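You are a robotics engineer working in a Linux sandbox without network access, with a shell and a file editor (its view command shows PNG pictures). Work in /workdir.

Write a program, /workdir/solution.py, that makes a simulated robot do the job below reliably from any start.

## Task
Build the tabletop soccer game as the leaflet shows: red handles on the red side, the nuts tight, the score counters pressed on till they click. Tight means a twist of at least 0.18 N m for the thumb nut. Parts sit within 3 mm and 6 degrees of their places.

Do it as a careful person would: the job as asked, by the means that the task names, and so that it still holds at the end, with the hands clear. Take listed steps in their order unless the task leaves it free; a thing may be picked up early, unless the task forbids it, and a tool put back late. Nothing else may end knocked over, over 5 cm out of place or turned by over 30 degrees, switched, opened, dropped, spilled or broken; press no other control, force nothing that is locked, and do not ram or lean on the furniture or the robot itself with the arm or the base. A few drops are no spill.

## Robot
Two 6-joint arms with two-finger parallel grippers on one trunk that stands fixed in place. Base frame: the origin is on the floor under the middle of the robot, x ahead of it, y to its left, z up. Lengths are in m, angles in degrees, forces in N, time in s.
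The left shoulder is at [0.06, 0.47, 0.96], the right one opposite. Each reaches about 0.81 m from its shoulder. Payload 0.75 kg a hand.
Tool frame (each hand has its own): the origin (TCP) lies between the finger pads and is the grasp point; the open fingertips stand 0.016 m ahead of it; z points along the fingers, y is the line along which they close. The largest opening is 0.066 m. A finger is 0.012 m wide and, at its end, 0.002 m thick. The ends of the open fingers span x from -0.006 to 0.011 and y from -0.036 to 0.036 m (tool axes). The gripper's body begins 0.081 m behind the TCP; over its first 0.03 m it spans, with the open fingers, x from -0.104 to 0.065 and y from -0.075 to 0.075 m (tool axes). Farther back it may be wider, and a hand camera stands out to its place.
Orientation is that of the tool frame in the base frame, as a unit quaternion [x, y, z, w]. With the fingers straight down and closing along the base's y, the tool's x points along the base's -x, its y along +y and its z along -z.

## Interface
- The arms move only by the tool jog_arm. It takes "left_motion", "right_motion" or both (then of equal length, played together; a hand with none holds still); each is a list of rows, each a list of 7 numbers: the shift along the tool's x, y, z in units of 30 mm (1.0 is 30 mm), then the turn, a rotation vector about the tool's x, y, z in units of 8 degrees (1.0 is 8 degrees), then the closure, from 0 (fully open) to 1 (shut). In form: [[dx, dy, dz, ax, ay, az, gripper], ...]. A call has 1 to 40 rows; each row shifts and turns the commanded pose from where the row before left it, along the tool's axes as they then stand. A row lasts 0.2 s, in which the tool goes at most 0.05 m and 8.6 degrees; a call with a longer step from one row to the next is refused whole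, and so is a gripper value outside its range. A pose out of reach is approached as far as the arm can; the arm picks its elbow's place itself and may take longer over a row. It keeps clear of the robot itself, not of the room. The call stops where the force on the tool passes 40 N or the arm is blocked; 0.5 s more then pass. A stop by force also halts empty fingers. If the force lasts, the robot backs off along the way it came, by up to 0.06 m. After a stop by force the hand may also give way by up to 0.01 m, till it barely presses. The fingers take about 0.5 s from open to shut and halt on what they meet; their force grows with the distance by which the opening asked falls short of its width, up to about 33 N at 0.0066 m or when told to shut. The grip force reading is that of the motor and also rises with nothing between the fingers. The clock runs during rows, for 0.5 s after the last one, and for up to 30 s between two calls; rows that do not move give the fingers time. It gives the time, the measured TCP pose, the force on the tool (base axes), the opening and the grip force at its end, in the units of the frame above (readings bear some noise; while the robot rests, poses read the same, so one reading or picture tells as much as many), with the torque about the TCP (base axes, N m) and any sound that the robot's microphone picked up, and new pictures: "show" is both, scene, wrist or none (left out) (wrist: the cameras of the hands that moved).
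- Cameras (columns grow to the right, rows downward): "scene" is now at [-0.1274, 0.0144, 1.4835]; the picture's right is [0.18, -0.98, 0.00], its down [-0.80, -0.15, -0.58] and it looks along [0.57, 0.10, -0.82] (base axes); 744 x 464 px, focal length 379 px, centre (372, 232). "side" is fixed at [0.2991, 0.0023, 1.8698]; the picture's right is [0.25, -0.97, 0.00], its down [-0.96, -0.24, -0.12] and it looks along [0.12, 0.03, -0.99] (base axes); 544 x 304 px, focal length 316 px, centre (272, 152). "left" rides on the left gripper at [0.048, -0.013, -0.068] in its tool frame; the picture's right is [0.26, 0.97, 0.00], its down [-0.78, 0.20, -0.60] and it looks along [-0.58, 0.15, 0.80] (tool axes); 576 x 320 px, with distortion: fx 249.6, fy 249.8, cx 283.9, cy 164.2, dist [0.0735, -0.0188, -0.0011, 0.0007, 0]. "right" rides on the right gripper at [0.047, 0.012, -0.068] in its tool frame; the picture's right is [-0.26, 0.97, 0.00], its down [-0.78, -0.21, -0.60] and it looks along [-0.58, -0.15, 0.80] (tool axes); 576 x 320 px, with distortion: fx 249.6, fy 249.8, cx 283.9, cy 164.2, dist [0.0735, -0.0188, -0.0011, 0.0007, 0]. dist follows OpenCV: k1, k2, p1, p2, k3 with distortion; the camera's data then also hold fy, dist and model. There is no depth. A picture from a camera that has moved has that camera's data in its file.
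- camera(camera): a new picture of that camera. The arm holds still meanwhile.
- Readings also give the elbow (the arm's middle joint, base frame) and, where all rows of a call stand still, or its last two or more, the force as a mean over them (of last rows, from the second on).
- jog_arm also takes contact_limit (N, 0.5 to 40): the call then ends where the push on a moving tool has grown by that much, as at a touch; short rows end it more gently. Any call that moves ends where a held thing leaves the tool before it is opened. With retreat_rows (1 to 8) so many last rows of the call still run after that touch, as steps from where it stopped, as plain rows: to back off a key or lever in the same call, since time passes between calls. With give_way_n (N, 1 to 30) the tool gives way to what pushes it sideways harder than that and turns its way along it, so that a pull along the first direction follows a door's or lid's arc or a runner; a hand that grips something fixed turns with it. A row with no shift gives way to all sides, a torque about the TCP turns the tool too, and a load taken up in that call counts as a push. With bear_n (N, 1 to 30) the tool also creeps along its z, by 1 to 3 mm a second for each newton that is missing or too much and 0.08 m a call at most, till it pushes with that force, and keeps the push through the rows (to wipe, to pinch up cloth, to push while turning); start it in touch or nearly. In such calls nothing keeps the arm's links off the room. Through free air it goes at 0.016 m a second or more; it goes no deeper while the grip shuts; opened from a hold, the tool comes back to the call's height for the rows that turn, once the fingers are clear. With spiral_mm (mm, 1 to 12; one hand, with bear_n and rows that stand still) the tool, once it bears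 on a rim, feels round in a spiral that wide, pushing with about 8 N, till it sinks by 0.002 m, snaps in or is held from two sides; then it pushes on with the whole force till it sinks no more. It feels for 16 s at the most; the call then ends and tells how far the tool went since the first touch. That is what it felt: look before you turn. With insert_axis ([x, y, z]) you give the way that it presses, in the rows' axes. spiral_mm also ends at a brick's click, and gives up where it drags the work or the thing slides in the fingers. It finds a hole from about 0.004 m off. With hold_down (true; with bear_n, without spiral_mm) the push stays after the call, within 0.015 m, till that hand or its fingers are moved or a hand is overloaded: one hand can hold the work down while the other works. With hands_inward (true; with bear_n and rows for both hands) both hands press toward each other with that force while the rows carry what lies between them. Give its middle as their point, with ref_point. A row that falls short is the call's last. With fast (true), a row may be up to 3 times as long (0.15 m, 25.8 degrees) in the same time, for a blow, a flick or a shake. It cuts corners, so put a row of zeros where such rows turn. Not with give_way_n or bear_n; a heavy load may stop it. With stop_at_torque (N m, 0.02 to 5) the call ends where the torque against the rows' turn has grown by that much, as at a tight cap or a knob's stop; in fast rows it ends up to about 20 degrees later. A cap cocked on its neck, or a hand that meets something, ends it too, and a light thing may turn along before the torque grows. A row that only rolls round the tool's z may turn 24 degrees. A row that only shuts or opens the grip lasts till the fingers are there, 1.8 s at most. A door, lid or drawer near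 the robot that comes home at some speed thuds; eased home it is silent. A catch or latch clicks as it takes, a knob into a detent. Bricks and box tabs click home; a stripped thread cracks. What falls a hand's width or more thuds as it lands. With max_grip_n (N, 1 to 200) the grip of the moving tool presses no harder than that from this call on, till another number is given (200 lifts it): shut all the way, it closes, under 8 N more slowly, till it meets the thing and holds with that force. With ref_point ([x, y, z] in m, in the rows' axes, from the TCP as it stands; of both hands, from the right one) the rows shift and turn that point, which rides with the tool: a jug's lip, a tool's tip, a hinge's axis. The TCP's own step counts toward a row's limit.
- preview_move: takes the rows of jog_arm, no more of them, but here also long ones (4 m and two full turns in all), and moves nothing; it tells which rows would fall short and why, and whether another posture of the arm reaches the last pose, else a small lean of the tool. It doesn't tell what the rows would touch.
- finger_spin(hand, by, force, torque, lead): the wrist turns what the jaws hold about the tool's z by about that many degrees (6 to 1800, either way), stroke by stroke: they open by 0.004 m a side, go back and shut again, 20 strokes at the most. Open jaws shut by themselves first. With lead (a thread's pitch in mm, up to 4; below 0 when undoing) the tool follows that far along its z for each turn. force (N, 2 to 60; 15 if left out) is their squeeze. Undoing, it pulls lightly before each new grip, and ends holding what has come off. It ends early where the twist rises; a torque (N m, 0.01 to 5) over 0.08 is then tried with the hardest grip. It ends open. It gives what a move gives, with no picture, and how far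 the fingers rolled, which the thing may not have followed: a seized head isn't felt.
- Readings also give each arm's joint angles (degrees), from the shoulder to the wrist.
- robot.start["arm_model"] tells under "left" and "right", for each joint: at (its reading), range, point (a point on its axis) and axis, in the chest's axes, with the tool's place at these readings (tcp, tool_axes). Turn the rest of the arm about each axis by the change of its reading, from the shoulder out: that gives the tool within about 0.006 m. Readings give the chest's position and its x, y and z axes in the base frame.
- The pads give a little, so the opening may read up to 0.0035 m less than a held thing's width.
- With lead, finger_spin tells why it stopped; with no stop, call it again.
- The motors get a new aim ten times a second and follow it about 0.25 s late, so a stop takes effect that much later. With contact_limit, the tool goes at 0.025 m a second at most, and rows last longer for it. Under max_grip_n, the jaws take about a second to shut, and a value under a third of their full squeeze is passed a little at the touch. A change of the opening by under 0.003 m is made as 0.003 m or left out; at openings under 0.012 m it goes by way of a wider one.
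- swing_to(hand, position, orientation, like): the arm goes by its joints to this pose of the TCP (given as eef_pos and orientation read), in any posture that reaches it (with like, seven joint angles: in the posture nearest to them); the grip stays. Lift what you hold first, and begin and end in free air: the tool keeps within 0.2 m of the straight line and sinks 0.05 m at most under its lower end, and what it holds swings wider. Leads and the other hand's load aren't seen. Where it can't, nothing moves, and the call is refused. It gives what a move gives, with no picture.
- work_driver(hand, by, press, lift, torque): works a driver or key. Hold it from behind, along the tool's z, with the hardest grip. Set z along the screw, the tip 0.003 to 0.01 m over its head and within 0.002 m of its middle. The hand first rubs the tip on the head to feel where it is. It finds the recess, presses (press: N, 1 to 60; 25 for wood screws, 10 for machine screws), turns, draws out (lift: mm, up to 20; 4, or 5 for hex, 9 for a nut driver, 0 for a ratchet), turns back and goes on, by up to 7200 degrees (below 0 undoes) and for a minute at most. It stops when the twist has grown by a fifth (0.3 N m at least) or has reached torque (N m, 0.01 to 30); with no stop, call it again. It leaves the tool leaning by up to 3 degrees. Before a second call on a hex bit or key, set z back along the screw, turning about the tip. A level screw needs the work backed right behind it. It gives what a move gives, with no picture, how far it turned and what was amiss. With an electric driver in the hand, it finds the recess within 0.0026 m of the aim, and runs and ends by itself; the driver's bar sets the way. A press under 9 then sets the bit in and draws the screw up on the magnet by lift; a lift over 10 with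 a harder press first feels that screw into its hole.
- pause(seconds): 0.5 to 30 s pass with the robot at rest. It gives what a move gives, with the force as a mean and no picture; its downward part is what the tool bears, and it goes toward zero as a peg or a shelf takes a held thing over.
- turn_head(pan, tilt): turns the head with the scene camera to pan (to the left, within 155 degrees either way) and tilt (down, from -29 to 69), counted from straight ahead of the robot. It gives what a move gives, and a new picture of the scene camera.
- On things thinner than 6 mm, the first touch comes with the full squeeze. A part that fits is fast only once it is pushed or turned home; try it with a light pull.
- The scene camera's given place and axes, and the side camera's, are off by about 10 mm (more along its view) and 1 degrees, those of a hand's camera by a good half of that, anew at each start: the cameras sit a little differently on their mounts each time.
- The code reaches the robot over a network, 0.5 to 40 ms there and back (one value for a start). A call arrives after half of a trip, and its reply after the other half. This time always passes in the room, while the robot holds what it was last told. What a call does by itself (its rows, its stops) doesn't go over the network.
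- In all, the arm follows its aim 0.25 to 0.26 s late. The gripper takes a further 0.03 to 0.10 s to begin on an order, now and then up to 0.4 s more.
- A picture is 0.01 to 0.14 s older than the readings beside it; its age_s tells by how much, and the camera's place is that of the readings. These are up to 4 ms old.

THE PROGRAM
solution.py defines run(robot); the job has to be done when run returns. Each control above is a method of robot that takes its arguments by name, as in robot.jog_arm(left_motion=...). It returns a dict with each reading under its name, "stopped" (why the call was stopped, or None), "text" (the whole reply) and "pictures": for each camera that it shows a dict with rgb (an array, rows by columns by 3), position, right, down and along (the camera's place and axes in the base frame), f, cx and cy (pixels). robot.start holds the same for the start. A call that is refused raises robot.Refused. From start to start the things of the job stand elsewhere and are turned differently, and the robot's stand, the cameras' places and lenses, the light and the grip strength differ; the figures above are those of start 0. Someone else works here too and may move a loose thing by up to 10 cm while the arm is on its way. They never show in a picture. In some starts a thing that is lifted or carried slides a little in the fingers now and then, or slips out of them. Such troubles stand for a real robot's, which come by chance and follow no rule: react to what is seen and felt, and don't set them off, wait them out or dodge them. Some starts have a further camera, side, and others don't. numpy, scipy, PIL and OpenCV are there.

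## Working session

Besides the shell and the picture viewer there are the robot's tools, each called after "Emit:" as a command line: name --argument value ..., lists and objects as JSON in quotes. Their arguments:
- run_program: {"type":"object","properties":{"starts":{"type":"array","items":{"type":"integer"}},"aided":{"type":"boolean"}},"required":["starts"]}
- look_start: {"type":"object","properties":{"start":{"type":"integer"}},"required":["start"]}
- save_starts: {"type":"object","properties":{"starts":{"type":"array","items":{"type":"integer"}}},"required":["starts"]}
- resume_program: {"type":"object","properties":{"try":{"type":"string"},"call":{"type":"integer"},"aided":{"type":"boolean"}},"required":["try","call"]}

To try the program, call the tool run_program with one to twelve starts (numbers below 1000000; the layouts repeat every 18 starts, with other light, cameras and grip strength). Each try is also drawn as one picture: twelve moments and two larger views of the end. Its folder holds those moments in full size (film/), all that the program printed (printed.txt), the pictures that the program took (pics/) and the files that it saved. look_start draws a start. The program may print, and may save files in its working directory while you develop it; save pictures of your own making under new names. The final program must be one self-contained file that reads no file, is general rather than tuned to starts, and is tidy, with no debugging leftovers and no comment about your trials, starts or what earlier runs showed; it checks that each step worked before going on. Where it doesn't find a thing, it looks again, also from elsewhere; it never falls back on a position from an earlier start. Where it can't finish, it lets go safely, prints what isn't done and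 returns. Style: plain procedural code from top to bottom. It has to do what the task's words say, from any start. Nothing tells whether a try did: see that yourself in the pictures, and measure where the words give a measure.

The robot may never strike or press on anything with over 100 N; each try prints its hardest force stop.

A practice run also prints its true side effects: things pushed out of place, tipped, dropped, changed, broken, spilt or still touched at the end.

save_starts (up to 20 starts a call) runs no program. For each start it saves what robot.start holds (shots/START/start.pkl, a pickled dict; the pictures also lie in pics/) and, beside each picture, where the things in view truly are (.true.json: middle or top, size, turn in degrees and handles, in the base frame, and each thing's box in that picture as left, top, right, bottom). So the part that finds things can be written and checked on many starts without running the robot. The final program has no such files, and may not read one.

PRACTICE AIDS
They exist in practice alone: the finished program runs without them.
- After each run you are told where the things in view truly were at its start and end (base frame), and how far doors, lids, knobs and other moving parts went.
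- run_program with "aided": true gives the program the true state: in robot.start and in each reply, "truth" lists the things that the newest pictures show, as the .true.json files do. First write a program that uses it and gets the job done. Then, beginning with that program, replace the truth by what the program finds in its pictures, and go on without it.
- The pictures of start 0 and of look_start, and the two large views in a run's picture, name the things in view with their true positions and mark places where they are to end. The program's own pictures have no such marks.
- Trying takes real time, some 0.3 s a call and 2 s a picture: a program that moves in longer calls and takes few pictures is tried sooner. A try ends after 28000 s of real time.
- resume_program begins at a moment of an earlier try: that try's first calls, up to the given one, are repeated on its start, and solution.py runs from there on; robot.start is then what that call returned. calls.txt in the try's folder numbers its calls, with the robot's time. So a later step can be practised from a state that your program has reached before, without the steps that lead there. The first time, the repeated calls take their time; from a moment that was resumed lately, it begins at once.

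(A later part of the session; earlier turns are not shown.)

```bash
cd /workdir; cat src/f_moving.py src/g_box.py
```

```text
# ---------------------------------------------------------------- keeping clear of things

def gripper_points():
    """Points on the shut fingers (with the side that each opens to) and on the gripper's body."""
    sections = [finger_section(z, 0) for z in (16, 12, 7, 1, -6, -14, -23, -33, -45, -58, -70)]
    finger = np.vstack(sections + [(s[[0, 1]] + s[[2, 3]]) / 2 for s in sections[3:]])
    plate = [(x, y, z) for x in (-40, -20, 0, 20, 40) for y in range(-75, 76, 25) for z in (-81, -111, -141) if z == -81 or abs(x) == 40]
    motor = [(x, y, z) for x in (-104, -82, -60) for y in (-25, 0, 25) for z in (-83, -115, -145, -175)]
    camera = [(x, y, z) for x in (32, 48, 65) for y in (-30, -10, 10, 30) for z in (-60, -85, -110)]
    wrist = lathe([(-140, 45), (-175, 45), (-210, 45), (-245, 45)], sides=8)
    return (np.vstack([finger, finger * [1, -1, 1]]) * MM, np.repeat([[0, 1, 0], [0, -1, 0]], len(finger), 0),
            np.vstack([plate, motor, camera, wrist]) * MM)


FINGER_POINTS, FINGER_SIDES, BODY_POINTS = gripper_points()
DECK_EDGE = np.array([0.182, 0, 0.865])
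OVER_PARTS = TABLE + 0.075


def obstacles(*but):
    """Height maps with three widths of margin. The widest also holds the robot's own deck and the leaflet at the back."""
    heights = heights_of(others(*but))
    wide = widened(heights, 12)
    wide[cells_of(np.array([STATE["front"] + 0.44, 0]))[0]:] = TABLE + 0.32
    wide[:cells_of(DECK_EDGE)[0]] = DECK_EDGE[2]
    return widened(heights, 2), widened(heights, 6), wide


def gap(heights, tools, points):
    """How high the lowest of the points stays over the map, for each tool pose."""
    gaps = [np.zeros(0)]
    for part in np.array_split(tools, len(tools) // 400 + 1):
        spots = apply(part, points)
        gaps.append((spots[..., 2] - heights[cells_of(spots)]).min(-1))
    return np.concatenate(gaps)


def fingers_at(width):
    return FINGER_POINTS + FINGER_SIDES * width / 2


def held_pose(hand):
    return tool_pose(hand) @ ARMS[hand]["grip"]


def letdown_cost(tools):
    """Makes poses dear that are close to one at which something has gone wrong."""
    cost = np.zeros(len(tools))
    for T in STATE["letdowns"]:
        cost += 2 * (length(tools[:, :3, 3] - T[:3, 3]) < 0.04) * ((tools[:, :3, :3] * T[:3, :3]).sum((1, 2)) > 2.8)
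    return cost


def travel(hand, T):
    """Takes the tool to T: up as far as is needed, across by the joints, and down. Loads go low, empty hands high."""
    arm, here, wide = ARMS[hand], tool_pose(hand), obstacles()[2]
    points = np.vstack([BODY_POINTS, fingers_at(opening(hand))])
    if arm["holds"] is None:
        wide = np.maximum(wide, OVER_PARTS)
    else:
        points = np.vstack([points, apply(arm["grip"], arm["holds"]["model"]["p"][::12])])
    routes = []
    for level in np.arange(min(here[2, 3], T[2, 3]), max(here[2, 3], T[2, 3], 1.0) + 0.01, 0.01):
        A, B = raised(here, max(level - here[2, 3], 0)), raised(T, max(level - T[2, 3], 0))
        across = sweep(hand, A, B)
        routes.append((min(gap(wide, arm_pose(hand, sweep(hand, A, B, 3)), points).min(), 0.018), -level, A, across, B))
    _, _, A, across, B = max(routes, key=lambda route: route[:2])
    arm["bound for"] = T
    follow({hand: np.vstack([joints_for(hand, line(here, A, 0.02)), across - arm["offsets"], joints_for(hand, line(B, T, 0.02))])})


def park(hand):
    """Moves the hand out of the way of the other hand and of the scene camera."""
    spot = shift(0.3, 0.5 * SIDE[hand], 1.05) @ pointing(0, 0)
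    if length(tool_pose(hand)[:3, 3] - spot[:3, 3]) > 0.03:
        travel(hand, spot)


def other_hand(hand):
    return HANDS[hand == "left"]


# ---------------------------------------------------------------- looking with the hands' cameras

def hide_fingers(view, mount, width):
    mask = np.zeros(view["hidden"].shape, np.uint8)
    for _, corners in finger_pieces(width, -50):
        shade(view, mask, apply(inverse(mount), corners * MM), 1)
    return view["hidden"] | (cv2.dilate(mask, np.ones((7, 7))) > 0)


def wrist_picture(hand):
    """A new picture of the hand's camera, with the joint readings that belong to it."""
    command({hand: [ARMS[hand]["aim"]]}, show="wrist")
    view = view_of(STATE["reply"]["pictures"][hand])
    view["joints"] = read_joints(hand)
    return view


def wrist_view(hand):
    arm, view = ARMS[hand], wrist_picture(hand)
    view["tool"] = arm_pose(hand, view["joints"] + arm["offsets"])
    view.update(T=view["tool"] @ arm["mount"], white=arm["white"], hidden=hide_fingers(view, arm["mount"], opening(hand)))
    return view


def viewpoints(hand, target, points, distances, but=()):
    """Tool poses whose camera has the target beside the fingers, with a cost that grows where the points don't show."""
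    arm = ARMS[hand]
    heading, tilt, roll, distance = (g.ravel() for g in np.meshgrid(range(0, 360, 30), (0, 15, 30, 45), range(0, 360, 30), distances))
    R = pointing(heading, tilt, roll)
    ray = rays_of(arm["lens"], [arm["lens"]["K"][0, 2], 70])
    spot = apply(arm["mount"], distance[:, None] * ray / length(ray))
    tools = pose(target - (R[:, :3, :3] @ spot[..., None])[..., 0]) @ R
    cost = 2 * strain(hand, tools) + 4 * distance + letdown_cost(tools)
    usable = np.isfinite(cost) & ((tilt > 0) | (heading == 0))
    usable[usable] = gap(np.maximum(obstacles()[2], OVER_PARTS), tools[usable], np.vstack([BODY_POINTS, fingers_at(OPEN)])) > 0.02
    tools, cost = tools[usable], cost[usable]
    if not len(tools):
        return np.eye(4)[None], np.array([np.inf])
    cameras = tools @ arm["mount"]
    sight = cameras[:, None, :3, 3] - points
    steps = points[:, None] + sight[:, :, None] * np.linspace(0.04, 0.6, 20)[:, None]
    unseen = (heights_of(others(*but))[cells_of(steps)] > steps[..., 2]).any(-1)
    unseen |= at_pixels(hide_fingers(arm["lens"], arm["mount"], OPEN), project(arm["lens"], apply(inverse(cameras), points)))
    slope = np.arccos(sight[..., 2].mean(1) / length(sight.mean(1))) / DEG
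    way = np.abs(arm_joints(hand, tools) - read_joints(hand)).max(1)
    return tools, cost + 5 * unseen.mean(1) + ((slope - 22) / 25) ** 2 + way / 500


def look_at(points, distance, but=()):
    """A picture of the points, from about this far, by the hand that sees them best."""
    options = {hand: viewpoints(hand, points.mean(0), points, distance + np.array([0, 0.04, 0.08]), but) for hand in HANDS}
    hand = min(HANDS, key=lambda hand: options[hand][1].min())
    tools, cost = options[hand]
    if not np.isfinite(cost.min()):
        return None
    park(other_hand(hand))
    travel(hand, tools[cost.argmin()])
    set_opening(hand, OPEN)
    return wrist_view(hand)


def look_for(thing):
    """Takes a close look at where the thing was last seen, and more from elsewhere until it is sure. True if it is found."""
    for attempt, within in enumerate((0.035, 0.14, 0.035)):
        near, size = apply(thing["T"], thing["anchor"]), length(thing["corners"] - thing["middle"]).max()
        view = look_at(sample_points(thing, thing["T"]), 0.16 + 0.5 * size + 0.4 * (within - 0.035), [thing])
        if view is None:
            break
        score = recognise(view, thing, near, within)
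        print("look", thing["name"], round(score, 2), show(thing["T"]))  # DEV
        take_in(view, thing)
        keep(view, "look " + thing["name"], [(t, t["T"]) for t in others()])  # DEV
        found = score > least_score(thing)
        sure = length(apply(thing["T"], thing["anchor"]) - near) < 0.025 and (thing["kind"] != "goal" or length(thing["facing"]) > 0.1)
        if found and (sure or attempt == 2):
            return True
        if not found and attempt:
            break
        thing["checked"] = False
        STATE["letdowns"].append(view["tool"])
    forget(thing)
    return False


def locate(thing):
    """Finds the thing with a hand's camera: where it was, where the head's camera sees it, or anywhere on the table."""
    last = middle_of(thing) if thing["T"] is not None else np.array([STATE["front"] + 0.2, -0.25, TABLE])
    if thing["T"] is not None and look_for(thing):
        return True
    for hand in HANDS:
        park(hand)
    survey(scene_view(), [thing])
    if thing["T"] is not None and look_for(thing):
        return True
    thing["misses"] += 1
    spots = np.mgrid[0.06:0.4:0.15, STATE["right"] + 0.12:STATE["left"] - 0.08:0.17, :1].reshape(3, -1).T + [STATE["front"], 0, TABLE]
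    for spot in sorted(spots, key=lambda spot: length(spot - last)):
        view = look_at(spot + block(-60, 60, -70, 70, 15, 16) * MM, 0.22)
        if view is not None:
            take_in(view)
            keep(view, "sweep " + thing["name"], [(t, t["T"]) for t in others()])  # DEV
            if thing["T"] is not None and look_for(thing):
                return True
    return False


# ---------------------------------------------------------------- calibration: joint offsets and camera mounts

def adjust(sightings, finger_poses):
    """Finds the joints' offsets, the cameras' mounts and the box's pose that agree best with what the cameras saw."""
    box, start = THINGS["box"], THINGS["box"]["T"]

    def unpack(x):
        arms = {hand: (y[:6], nudged(ARMS[hand]["given mount"], y[6:])) for hand, y in zip(HANDS, (x[:12], x[12:24]))}
        return arms, nudged(shift(*start[:2, 3], TABLE) @ turn("z", yaw_of(start)), [x[24], x[25], 0, 0, 0, x[26]])

    def misses(x):
        arms, B = unpack(x)
        return np.array([nudge_between(B, arm_pose(hand, q + arms[hand][0]) @ arms[hand][1] @ C) for hand, q, C in sightings])

    def residuals(x):
        fingers = [nudge_between(np.eye(4), unpack(x)[0][hand][1] @ C) / [0.2, 0.2, 0.5, 0.4, 0.4, 0.1] for hand, C in finger_poses.items()]
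        usual = np.tile([2] * 6 + [10] * 3 + [0.7] * 3, 2)
        return np.r_[(misses(x) / [0.7, 0.7, 0.7, 0.2, 0.2, 0.15]).ravel(), np.ravel(fingers), x[:24] / usual, x[24:] / 50]

    x = least_squares(residuals, np.zeros(27), loss="soft_l1", ftol=1e-4).x
    arms, box["T"] = unpack(x)
    for hand in HANDS:
        ARMS[hand]["offsets"], ARMS[hand]["mount"] = arms[hand]
    return length(misses(x)[:, :3])


def varied_views(hand, count=7):
    """Pictures of the box from postures that differ as much as they can."""
    box = THINGS["box"]
    tools, cost = viewpoints(hand, middle_of(box) + [0, 0.03 * SIDE[hand], 0], sample_points(box, box["T"]), (0.2, 0.25), [box])
    tools = tools[(cost < cost.min() + 2.5) & (tools[:, 2, 3] > TABLE + 0.15)]
    joints = arm_joints(hand, tools) / [15, 15, 25, 30, 25, 80]
    chosen = [length(joints - joints.mean(0)).argmin()]
    while len(chosen) < count:
        chosen.append(length(joints[:, None] - joints[chosen]).min(1).argmax())
    views = []
    for k in sorted(chosen, key=lambda k: joints[k, 5]):
        travel(hand, tools[k])
        views.append(wrist_picture(hand))
    park(hand)
    return views


def calibrate():
    """The readings are some degrees off. Pictures of the box and of the fingers show by how much. True if they agree."""
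    box, sightings, finger_poses, right_way_round = THINGS["box"], [], {}, 0
    fingers = solid(finger_pieces(OPEN, -20), 1)
    for hand in HANDS:
        arm, views = ARMS[hand], varied_views(hand)
        blend = dict(views[0], rgb=np.mean([view["rgb"] for view in views], 0), T=arm["given mount"], layers={})
        spread = np.diag([8, 8, 8, 0.6, 0.6, 0.6])
        T = refine([blend], fingers, search(blend, fingers, np.eye(4), spread, rounds=3)[0], spread, expected=np.eye(4))[0]
        finger_poses[hand] = inverse(blend["T"]) @ T
        arm["mount"] = inverse(finger_poses[hand])
        for view in views:
            view.update(T=arm_pose(hand, view["joints"] + arm["offsets"]) @ arm["mount"], hidden=hide_fingers(view, arm["mount"], OPEN))
        arm["white"] = white_of(views)
        while views:
            view = views.pop()
            view.update(T=arm_pose(hand, view["joints"] + arm["offsets"]) @ arm["mount"], white=arm["white"])
            spread = np.diag([15, 15, 8, 2, 2, 3])
            T, fit = search(view, box["model"], box["T"], spread, rounds=3)
            T, met, _ = refine([view], box["model"], T, spread)
            if fit > 0.5 and met > 0.6:
                sightings.append((hand, view["joints"], inverse(view["T"]) @ T))
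                misses = adjust(sightings, finger_poses)
                right_way_round += match(view, box["model"], T, (), 1500) - match(view, box["model"], T @ turn("z", 180), (), 1500)
    print("way round", right_way_round)  # DEV
    place(box, box["T"] @ turn("z", 180 * (right_way_round < 0)))
    return all(sum(miss < 2.5 for miss, sighting in zip(misses, sightings) if sighting[0] == hand) >= 5 for hand in HANDS) if sightings else False


# ---------------------------------------------------------------- bringing the box within reach

STUDS = np.array([[x, y, 80] for x in (-125, 125) for y in (-81, 81)]) * MM
BOX_RIM = np.array([[x, y, 0] for x in np.linspace(-167, 167, 23) for y in np.linspace(-87, 87, 13) if abs(x) == 167 or abs(y) == 87]) * MM


def stud_distances(boxes):
    """For each hand, pose of the box and stud: how far the stud is from the shoulder."""
    return np.array([length((apply(boxes, STUDS) - shoulder(hand))[..., :2]) for hand in HANDS])


def box_ways():
    """Ways (stacks of poses) to places where the box lies across the robot's front, clear of other things.
    There are none if it lies well enough already."""
    box = THINGS["box"]
    around = [thing for thing in others(box) if not thing["fitted"]]
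    room = cv2.distanceTransform((heights_of(around) < TABLE + MM).astype(np.uint8), cv2.DIST_L2, 5) * CELL

    def crowding(poses, overhang):
        rim = apply(poses, BOX_RIM)
        edges = np.minimum(rim[..., 0] - STATE["front"] + overhang, STATE["front"] + 0.42 - rim[..., 0])
        return np.square(ramp(np.minimum(room[cells_of(rim)], edges + 0.02), 0.02, 0)).max(-1)

    start = np.r_[box["T"][:2, 3], yaw_of(box["T"])]
    ends = np.array([start] + [[x, y, start[2] + wrapped(across + skew - start[2])] for x in STATE["front"] + np.arange(0.08, 0.25, 0.005)
                               for y in np.arange(-0.05, 0.25, 0.01) for across in (-90, 90) for skew in (-16, -8, 0, 8, 16)])
    poses = shift(ends[:, 0], ends[:, 1], TABLE) @ turn("z", ends[:, 2])
    cost = 40 * np.maximum(stud_distances(poses).min(0).max(-1) - 0.54, 0) + 2 * np.abs(ends[:, 1]) + 2 * np.abs(np.cos(ends[:, 2] * DEG))
    cost[1:] += 8 * crowding(poses[1:], 0) + 2 * length(ends[1:, :2] - start[:2]) + np.abs(ends[1:, 2] - start[2]) / 200
    if cost[0] < cost.min() + 0.5:
        return []
    u = np.linspace(0, 1, 31)[:, None]
    bends = np.mgrid[-0.06:0.061:0.015, -0.06:0.061:0.015, :1].reshape(3, -1).T
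    ways = []
    for k in np.argsort(cost[1:])[:24] + 1:
        shares = np.stack([np.c_[u ** p, u ** q, u ** r] for p, q, r in ((1, 1, 1), (2, 1, 1), (3, 3, 1), (1, 3, 1), (1, 1, 2))])
        tracks = (start + shares * (ends[k] - start))[:, None] + np.sin(np.pi * u) * bends[:, None]
        tracks = tracks.reshape(-1, len(u), 3)
        poses = shift(tracks[..., 0], tracks[..., 1], TABLE) @ turn("z", tracks[..., 2])
        left, right = stud_distances(poses).max(2)
        stretch = np.maximum(left, right[:, ::-1]).min(1)
        effort = 20 * crowding(poses, 0.04).mean(1) + 3 * length(np.diff(tracks[..., :2], axis=1)).sum(1) + 2 * ramp(stretch, 0.64, 0.74)
        ways.append((cost[k] + effort.min(), poses[effort.argmin()]))
    return ways


def stud_holds(way):
    """Each hand's tool poses, holding a stud of its own, as far along the way as the arms can go, and how awkward that is."""
    studs, wide, tools, costs = apply(way, STUDS), obstacles(THINGS["box"])[2], {}, {}
    for hand in HANDS:
        outward = studs - shoulder(hand)
        heading = np.arctan2(outward[..., 1], outward[..., 0]) / DEG
        tools[hand] = pose(studs) @ pointing(heading, np.arange(0, 46, 5.0)[:, None, None]) @ shift(-2.5 * MM, 0, -11 * MM)
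        cost = strain(hand, tools[hand]) + np.linspace(0, 0.5, 10)[:, None, None]
        cost += 5 * ramp(gap(wide, tools[hand].reshape(-1, 4, 4), BODY_POINTS), 0.015, 0).reshape(cost.shape)
        costs[hand] = np.maximum.accumulate(cost, 1)
    apart = np.minimum.accumulate(studs[:, :, None, 1] - studs[:, None, :, 1]) > 0.08
    total = costs["left"].min(0)[:, :, None] + costs["right"].min(0)[:, None, :] + np.linspace(15, 0, len(way))[:, None, None]
    total = np.where(apart, total + 50 * (0.3 - length(STUDS[:, None] - STUDS)), np.inf)
    last, *chosen = np.unravel_index(total.argmin(), total.shape)
    return total.min(), {hand: tools[hand][costs[hand][:, last, k].argmin(), :last + 1, k] for hand, k in zip(HANDS, chosen)}


def drag_box(way, holds):
    """Takes the box by two studs and slides it along the way. The shoulders' swing is soft, so its command is made to lead."""
    box = THINGS["box"]
    for hand in HANDS:
        set_opening(hand, 0.03)
        travel(hand, raised(holds[hand][0], 0.03))
    for hand in HANDS:
        T, score = measure(wrist_view(hand), box, box["T"], np.diag([3, 3, 1.5, 0.4, 0.4, 1]), blockers(others(box)))
        moved = (apply(T, STUDS) - apply(box["T"], STUDS))[length(apply(box["T"], STUDS) - holds[hand][0, :3, 3]).argmin()]
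        print("  stud", hand, round(score, 2), moved / MM)  # DEV
        if score < least_score(box) - 0.15 or length(moved) > 0.008:
            raise RuntimeError("the box isn't where it was")
        settle(hand, pose(moved) @ holds[hand][0], 1.5)
    for hand in HANDS:
        set_opening(hand, 0)
    lead = {hand: np.zeros(6) for hand in HANDS}
    for k in [*range(1, len(holds["left"])), -1, -1]:
        if min(opening(hand) for hand in HANDS) < 0.002:
            break
        wanted = {hand: joints_for(hand, holds[hand][k]) for hand in HANDS}
        follow({hand: [wanted[hand] + lead[hand]] for hand in HANDS}, rest=False, free=False)
        for hand in HANDS:
            lead[hand][0] = np.clip(0.8 * (lead[hand] + wanted[hand] - read_joints(hand))[0], -6, 6)
        place(box, way[:len(holds["left"])][k])
        box["checked"] = False
    for hand in HANDS:
        relax(hand)
    for hand in HANDS:
        set_opening(hand, 0.03)
    for hand in HANDS:
        park(hand)


def bring_box():
    """One drag of the box toward a place where the hands can turn a nut on every stud. True if it is there already."""
    if not locate(THINGS["box"]):
        raise RuntimeError("the box isn't to be seen")
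    place(THINGS["box"], levelled(THINGS["box"]["T"]))
    options = [(cost, way, *stud_holds(way)) for cost, way in box_ways()]
    if not options:
        return True
    _, way, _, holds = min(options, key=lambda option: option[0] + 0.3 * option[2])
    print("drag to", show(way[-1]), len(holds["left"]), "reach %.3f" % stud_distances(way[-1]).min(0).max())  # DEV
    for hand in HANDS:
        park(hand)
    drag_box(way, holds)
    return False
```

```bash
cd /workdir; cat src/h_planning.py src/i_handling.py
```

```text
# ---------------------------------------------------------------- ways to hold the parts, and where they belong

X, Y, Z = np.eye(3)
HOP_COST = 2.5
KEY_POINTS = dict(goal=[(6, 35, 58), (6, -35, 58), (35, 0, 60)], rod=[(0, 81, 0), (0, -81, 0), (0, 0, -5)], rail=[(125, 0, 6), (-125, 0, 6)],
                  nut=[(0, 0, 4), (0, 0, 15)], counter=[(0, 17, 5), (0, -17, 5), (0, 0, 20)])


def fan(centre, closing, approach, leans, width, depth, extra=0.0, fitting=np.inf, rolls=(0, 180)):
    """Grasps that close through `centre`, leaning about that line, with the tips `depth` mm past it.
    Each is the tool's pose, the width, a cost, and a further cost for fitting the part with it."""
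    frame = pose(np.array(centre) * MM, np.c_[np.cross(closing, approach), closing, approach])
    tools = frame @ turn("y", np.array(leans))[:, None] @ turn("z", np.array(rolls)) @ shift(-2.5 * MM, 0, (depth - 16) * MM)
    return [(G, width * MM, extra, fitting) for G in tools.reshape(-1, 4, 4)]


def nut_grasp(lean):
    """The nut lies on the wrist's axis, and the fingertips' low corner stays over the rail."""
    return shift(z=(9.5 + 7.5 * np.sin(np.abs(lean) * DEG)) * MM) @ pointing(0, lean) @ shift(z=-11 * MM)


def grasps_of(thing):
    kind, some, every = thing["kind"], range(-50, 51, 10), range(0, 360, 10)
    if kind == "goal":
        grasps = fan((19, 0, 60), X, -Z, some, 38, 9, fitting=0) + fan((19, 0, 68), Y, -Z, range(-30, 31, 10), 40, 1, 1)
        for s in (1, -1):
            grasps += fan((19, s * 33, 45), X, -s * Y, some, 38, 7, 0.5) + fan((19, s * 33, 12), X, Z, some, 38, 5, 1)
            grasps += fan((6, s * 35.5, 25), Y, X, some, 9, 6, 2.5)
    elif kind == "rod":
        middle = 0 if "striker" in thing["name"] else -29
        grasps = [g for R in turn("y", np.arange(-105, 106, 15))[:, :3, :3] for lean in range(-30, 31, 10)
                  for g in fan((0, middle - lean / 5, 0), R @ X, R @ -Z, [lean], 8, 4, fitting=0)]
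    elif kind == "rail":
        grasps = [g for x in (0, 25, 50, 75) for g in fan((x, 0, 6), Y, -Z, some, 20, 3, (x / 100) ** 2)]
        grasps += fan((0, 3, 6), Z, -Y, some, 12, 3) + fan((125, 0, 6), Y, -Z, (15, 20, 25, 30), 20, 3.5, fitting=0, rolls=[180])
    elif kind == "nut":
        grasps = fan((0, 0, 9.5), Y, -Z, every, 27, 5) + fan((0, 0, 9.5), Y, -Z, every, 27, 1.5, 0.7)
        grasps += [(nut_grasp(lean), 27 * MM, 0, (lean / 15) ** 2) for lean in range(-25, 26, 5)]
    else:
        grasps = fan((0, 0, 12), Y, -Z, every, 60, 3.5, 0.7) + fan((0, 0, 7), X, -Z, some, 16, 4, fitting=0)
    return [np.array(column) for column in zip(*grasps)]


def symmetries_of(thing):
    """The poses that leave the part looking the same."""
    turns = turn("z", np.arange(0, 360, dict(nut=15, rail=180, counter=180).get(thing["kind"], 360)))
    return np.vstack([turns, turns @ shift(z=12 * MM) @ turn("x", 180)]) if thing["kind"] == "rail" else turns


def seats_of(thing):
    """Where the leaflet puts such a part, in the box's frame."""
    kind, red = thing["kind"], thing["name"].startswith("red")
    if kind == "rail":
        return [shift(0, y, 68 * MM) for y in STUDS[:2, 1]]
    if kind == "nut":
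        return [shift(x, y, 80 * MM) for x, y, _ in STUDS]
    if kind == "rod":
        return [turn("z", 0 if red else 180) @ shift((32 if "striker" in thing["name"] else -95) * MM, 0, 56 * MM)]
    goal = turn("z", 180 if red else 0) @ shift(125 * MM, 0, 10 * MM)
    return [goal if kind == "goal" else goal @ shift(19 * MM, 0, 64 * MM)]


def free_seats(thing):
    taken = [other["seat"] for other in THINGS.values() if other["fitted"] and other["kind"] == thing["kind"]]
    return [seat for seat in seats_of(thing) if not any(np.allclose(seat, other) for other in taken)]


def seating(thing):
    """The free seat that the part is nearest to, and how far (mm) the part is from it: across, and above."""
    points, options = np.array(KEY_POINTS[thing["kind"]]) * MM, []
    for seat in free_seats(thing):
        for miss in (apply(thing["T"], points) - apply(THINGS["box"]["T"] @ seat @ symmetries_of(thing), points)) / MM:
            options.append((length(miss).max(), seat, length(miss[:, :2]).max(), miss[np.abs(miss[:, 2]).argmax(), 2]))
    return min(options, key=lambda option: option[0])[1:]


# ---------------------------------------------------------------- choosing a hand, a grasp and a place to set down

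def awkwardness(hand, tools, width, maps):
    """For each tool pose the arm's strain, the hand's lean and the nearness of things; infinite where it can't be had."""
    steep, cant = -tools[:, 2, 2], np.abs(tools[:, 2, 1])
    cost = np.full(len(tools), np.inf)
    k = (steep > 0.4) & (cant < 0.75)
    cost[k] = strain(hand, tools[k]) + 2 * (1 - steep[k]) + (cant[k] / 0.45) ** 2 + letdown_cost(tools[k])
    k = np.isfinite(cost)
    cost[k] += np.interp(gap(maps[2], tools[k], BODY_POINTS), [-0.005, 0.003, 0.015], [100, 2, 0])
    k = cost < 20
    fingers = fingers_at(min(width + 0.008, OPEN))
    cost[k] += np.interp(gap(maps[0], tools[k], fingers), [-0.012, -0.003, 0.001], [12, 4, 0])
    cost[k] += ramp(gap(maps[1], tools[k], fingers), 0, -0.003)
    return np.where(cost < 20, cost, np.inf)


def grasp_costs(hand, thing, poses, maps):
    """For each pose of the part and each grasp: the cost, and the part's equivalent pose at which it is least."""
    grasps, widths, _, _ = grasps_of(thing)
    variants = poses[:, None] @ symmetries_of(thing)
    cost = np.zeros(variants.shape[:2] + widths.shape)
    for width in np.unique(widths):
        for first in range(0, len(poses), 10):
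            tools = variants[first:first + 10, :, None] @ grasps[widths == width]
            cost[first:first + 10, :, widths == width] = awkwardness(hand, tools.reshape(-1, 4, 4), width, maps).reshape(tools.shape[:3])
    return cost.min(1), cost.argmin(1), variants


def rest_places(thing, maps):
    """Level spots with room for the part: the poses to let go at, the poses it then comes to rest in, and their costs."""
    kind, box, level = thing["kind"], THINGS["box"]["T"], np.eye(4)
    turns = dict(goal=[level, turn("x", 86), turn("x", -86)], rod=[turn("y", 90), turn("y", -90)], rail=[level],
                 nut=[level, turn("y", 90)], counter=[level, turn("y", 90)])[kind]
    spots = apply(box, np.mgrid[-20:21, -20:21, :1].reshape(3, -1).T * 0.027) * [1, 1, 0]
    spots = spots[(np.abs(spots[:, 0] - STATE["front"] - 0.19) < 0.16) & (np.abs(spots[:, 1] - box[1, 3]) < 0.4)]
    lowest = -widened(-heights_of(others(thing)), 2)
    yaws = turn("z", yaw_of(box) + np.arange(0, 30 if kind == "nut" else 360, 30))
    places = []
    for rank, rest in enumerate(resting(thing["model"], turns)):
        rest = shift(*-apply(rest, thing["middle"])[:2]) @ rest
        size = np.abs(apply(rest, thing["corners"])).max(0) * [1, 1, 0]
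        footprint = np.mgrid[-1:1:(size[0] // 0.006 + 2) * 1j, -1:1:(size[1] // 0.006 + 2) * 1j, :1].reshape(3, -1).T * size
        frames = (pose(spots)[:, None] @ yaws).reshape(-1, 4, 4)
        top = -gap(maps[1], frames, footprint)
        good = top - lowest[cells_of(apply(frames, 0.4 * footprint))].min(1) < 2 * MM
        good &= apply(frames, footprint)[..., 0].min(1) > STATE["front"] + 0.01
        good &= (top < TABLE + 11 * MM) | ((np.abs(top - TABLE - 80 * MM) < MM) & (kind in ("nut", "counter")) & (rank == 0))
        frames, top = frames[good], top[good]
        cost = 0.5 * (top - lowest[cells_of(apply(frames, footprint))].min(1) > 3 * MM) + 0.5 * (rank > 0)
        appeal = np.abs(frames[:, 1, 3]) + frames[:, 0, 3] - 2 * top + np.random.default_rng(len(STATE["letdowns"])).exponential(0.15, len(top))
        for k in np.argsort(appeal)[:(25 if kind == "nut" else 90) // (1 + (rank > 0))]:
            T = raised(frames[k], top[k]) @ rest
            places.append((T, T, cost[k]))
            if kind == "rail":
                places.append((raised(T, 9 * MM) @ turn("x", 45), T, cost[k] + 1))
    return places


def seat_places(thing, maps):
    """The free seats, as places. A rod may also go in with its players raised, at the cost of turning it down afterwards."""
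    places = [(THINGS["box"]["T"] @ seat, None, 0.0) for seat in free_seats(thing)]
    for spin in (-90, -60, -30, 30, 60, 90) if thing["kind"] == "rod" else ():
        T = places[0][0] @ turn("y", spin)
        if gap(maps[0], raised(T, 0.03)[None], thing["corners"])[0] > 0:
            places.append((T, None, HOP_COST + abs(spin) / 20))
    return places


def plan_hop(thing, with_rests=(False, True)):
    """The first hop on the easiest way to a free seat: its cost to the end, hand, grasp, and the part's pose before and after;
    also the least cost of taking the part in any way."""
    maps, (grasps, widths, extra, fitting) = obstacles(thing), grasps_of(thing)
    start = raised(thing["T"], np.clip(-gap(heights_of(fixtures()), thing["T"][None], thing["corners"])[0], 0, 2.5 * MM))
    first = {hand: grasp_costs(hand, thing, start[None], maps) for hand in HANDS}
    places = seat_places(thing, maps)
    seats = len(places)
    for resting_too in with_rests:
        if resting_too:
            places += rest_places(thing, maps)
        ends, costs = np.array([end[0] for end in places]), np.array([end[2] for end in places])
        setting = {hand: grasp_costs(hand, thing, ends, maps) for hand in HANDS}
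        for hand in HANDS:
            setting[hand][0][:seats] += fitting
        after = [next((j for j, other in enumerate(places) if other[0] is end[1]), 0) for end in places]
        to_go = np.where(np.arange(len(places)) < seats, costs, np.inf)
        for _ in range(4):
            onward = {hand: setting[hand][0] + to_go[:, None] + extra for hand in HANDS}
            again = np.min([(setting[hand][0] + onward[hand].min(0)).min(1) for hand in HANDS], 0)[after]
            to_go[seats:] = (again + HOP_COST + costs)[seats:]
        total = {hand: first[hand][0][0] + onward[hand] for hand in HANDS}
        hand = min(HANDS, key=lambda hand: total[hand].min())
        k, g = np.unravel_index(total[hand].argmin(), total[hand].shape)
        if total[hand][k, g] < HOP_COST + 0.5:
            break
    (_, spin_before, before), (_, spin_after, later) = first[hand], setting[hand]
    return dict(cost=total[hand][k, g], hand=hand, grasp=grasps[g], width=widths[g], before=before[0, spin_before[0, g]],
                after=later[k, spin_after[k, g]], last=k < seats, taking=min(cost.min() for cost, _, _ in first.values()))


# ---------------------------------------------------------------- picking up and setting down

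PADS = np.array([2.5, 0, 12]) * MM


def headroom(tool, width, least):
    """The tool's pose drawn back along the fingers, at least so far, till they are clear of everything."""
    tools = tool @ shift(z=-np.arange(least, 0.16, 2 * MM))
    return tools[np.r_[gap(obstacles()[1], tools[:-1], fingers_at(width)) > 0.008, True].argmax()]


def finger_room(thing, tool, width):
    """The opening at which the fingers pass the part and its neighbours best."""
    heights = obstacles(thing)[1]
    openings = np.minimum(width + np.array([0.02, 0.016, 0.012, 0.008]), OPEN)
    return max(openings, key=lambda opened: min(round(gap(heights, tool[None], fingers_at(opened))[0], 3), 0))


def take_hold(thing, hop):
    """Looks once more from close above the part, and shuts the fingers on it."""
    hand, grasp, width = hop["hand"], hop["grasp"], hop["width"]
    park(other_hand(hand))
    set_opening(hand, OPEN)
    travel(hand, headroom(hop["before"] @ grasp, OPEN, 0.025))
    view = wrist_view(hand)
    T, score = way_round(view, thing, *measure(view, thing, hop["before"], doubt(thing, hop["before"], 2), blockers(others(thing))))
    turned = length(nudge_between(hop["before"], T)[3:])
    print("  hover", round(score, 2), nudge_between(hop["before"], T).round(1))  # DEV
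    keep(view, "hover " + thing["name"], [(thing, T)])  # DEV
    if score < least_score(thing) - 0.1 * (turned < 8) or turned > 60:
        thing["checked"] = False
        raise RuntimeError("it isn't where it was")
    thing["T"], tool = T, T @ grasp
    opened = finger_room(thing, tool, width)
    set_opening(hand, opened)
    settle(hand, headroom(tool, opened, 0.012), 1)
    glide(hand, tool, 4 * MM, free=False)
    print("  down", nudge_between(tool, tool_pose(hand)).round(1), STATE["reply"][hand + "_ft_force"])  # DEV
    if (tool_pose(hand) - tool)[2, 3] > 4.5 * MM:
        raise RuntimeError("the fingers don't get down beside it")
    ARMS[hand]["grip"] = inverse(tool_pose(hand)) @ T
    ARMS[hand]["grip"][1, 3] = inverse(grasp)[1, 3]
    set_opening(hand, 0)
    print("  shut", opening(hand), STATE["reply"][hand + "_ft_force"])  # DEV
    if abs(opening(hand) - width + 0.001) > 0.003:
        raise RuntimeError("the fingers haven't closed on it")
    ARMS[hand].update({"holds": thing, "may carry": False})
    thing["T"] = None


def lift(hand):
    glide(hand, raised(tool_pose(hand), 0.025), 6 * MM)


def hover_for(thing, tools, width):
    """Brings the hand that does it best over the easiest of these poses. Gives the hand and that pose."""
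    maps = obstacles(thing)
    costs = {hand: awkwardness(hand, tools, width, maps) for hand in HANDS}
    hand = min(HANDS, key=lambda hand: costs[hand].min())
    if not np.isfinite(costs[hand].min()):
        raise RuntimeError("no hand reaches it")
    park(other_hand(hand))
    travel(hand, raised(tools[costs[hand].argmin()], 0.025))
    return hand, tools[costs[hand].argmin()]


def best_slide(thing):
    """The short shift over its support after which the part is easiest to take, and what taking it costs then."""
    maps, low = obstacles(thing), apply(thing["T"], thing["corners"])[:, 2].min()
    slides = apply(turn("z", np.arange(0, 360, 30)), [0.03, 0, 0])
    ends = pose(slides) @ thing["T"]
    taking = np.min([grasp_costs(hand, thing, raised(ends, 2 * MM), maps)[0].min(1) for hand in HANDS], 0).clip(0, 20)
    tracks = (apply(thing["T"], thing["corners"]) + np.linspace(0.4, 1, 4)[:, None, None, None] * slides[:, None])
    blocked = (maps[0][cells_of(tracks)] > low + 6 * MM).mean((0, 2))
    off_table = tracks[..., 0].min((0, 2)) < STATE["front"] + 0.01
    reach = np.min([length((middle_of(thing, ends) - shoulder(hand))[:, :2]) for hand in HANDS], 0)
    k = np.argmin(taking + 40 * blocked + 100 * off_table + 100 * np.maximum(reach, 0.66))
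    return slides[k], taking[k]


def slide_part(thing, slide):
    """Sets the shut fingertips lightly on top of a part that they can't get round, and draws it along."""
    marks = apply(thing["T"], thing["model"]["p"])
    top = marks[marks[:, 2] > marks[:, 2].max() - 3 * MM].mean(0)
    heading, tilt, roll = (g.ravel() for g in np.meshgrid(range(0, 360, 15), range(0, 61, 5), range(0, 360, 90)))
    hand, tool = hover_for(thing, pose(top) @ pointing(heading, tilt, roll) @ shift(-2.5 * MM, 0, -16 * MM), 0)
    set_opening(hand, 0.008)
    settle(hand, raised(tool, 8 * MM), 1)
    feel(hand, tool[2, 3] - 8 * MM, give=1.5)
    glide(hand, pose(slide - 1.5 * MM * UP) @ tool_pose(hand), 4 * MM, free=False)
    thing.update(T=pose(slide) @ thing["T"], checked=False)
    lift(hand)


def look_in_hand(hand, view):
    """Measures how the part sits between the fingers."""
    arm, thing = ARMS[hand], ARMS[hand]["holds"]
    expected = view["tool"] @ arm["grip"]
    spread = np.kron(np.eye(2), view["tool"][:3, :3])
    spread[:3, 3:] = np.cross(view["tool"][:3, :3].T, expected[:3, 3] - apply(view["tool"], PADS)).T * DEG / MM
    T, score = measure(view, thing, expected, spread * [2, 0.5, 2, 1, 3, 0.8], blockers(fixtures()))
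    print("  in hand", round(score, 2), nudge_between(arm["grip"], inverse(view["tool"]) @ T).round(1), end="")  # DEV
    keep(view, "hand " + thing["name"], [(thing, T)])  # DEV
    if score < least_score(thing) - 0.2 or opening(hand) < 0.003:
        return False
    arm["grip"] = inverse(view["tool"]) @ T
    return True


def tool_for(hand, T):
    """The tool's pose that puts the held part at T."""
    return T @ inverse(ARMS[hand]["grip"])


def let_go(hand, T):
    """Opens the fingers a little, so that the part stays at T, and draws them up."""
    arm, thing = ARMS[hand], ARMS[hand]["holds"]
    relax(hand)
    opened = finger_room(thing, tool_pose(hand), opening(hand))
    arm["holds"], thing["T"] = None, T
    if thing["kind"] in FACES:
        thing["facing"] = 0.15 * T[:3, FACES[thing["kind"]][0]]
    set_opening(hand, opened)
    glide(hand, headroom(tool_pose(hand), opened, 0.02), 6 * MM)


def set_down(hand, T):
    """Sets the part down at a resting place."""
    travel(hand, tool_for(hand, raised(T, 0.015)))
    look_in_hand(hand, wrist_view(hand))
    settle(hand, tool_for(hand, raised(T, 5 * MM)), 1)
    left = feel(hand, tool_for(hand, T)[2, 3] - 4 * MM, give=2, step=1.5)
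    print("  set down", round(left, 1))  # DEV
    let_go(hand, T)


def put_aside(hand):
    """Sets the held part down wherever that is easiest."""
    thing, maps = ARMS[hand]["holds"], obstacles()
    poses = (np.array([end[1] for end in rest_places(thing, maps)])[:, None] @ symmetries_of(thing)).reshape(-1, 4, 4)
    cost = awkwardness(hand, tool_for(hand, poses), opening(hand), maps) + 3 * length(poses[:, :3, 3] - tool_pose(hand)[:3, 3])
    if np.isfinite(cost.min()):
        return set_down(hand, poses[cost.argmin()])
    feel(hand, TABLE, give=3, step=3)
    let_go(hand, held_pose(hand))


def free_hand(hand):
    """After a mishap: sets down what the hand still holds, or notes where it may have fallen, and draws the hand clear."""
    arm, thing = ARMS[hand], ARMS[hand]["holds"]
    regain_aim(hand)
    if thing is not None:
        thing["checked"] = False
        set_opening(hand, 0)
        if opening(hand) > 0.003 and arm["may carry"]:
            arm["may carry"] = False
            return put_aside(hand)
        T = held_pose(hand)
        arm["holds"], thing["T"] = None, raised(T, -max(gap(heights_of(others()), T[None], thing["corners"])[0], 0))
    relax(hand)
    set_opening(hand, opening(hand) + 0.01)
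    glide(hand, headroom(tool_pose(hand), OPEN, 0), 6 * MM)
```

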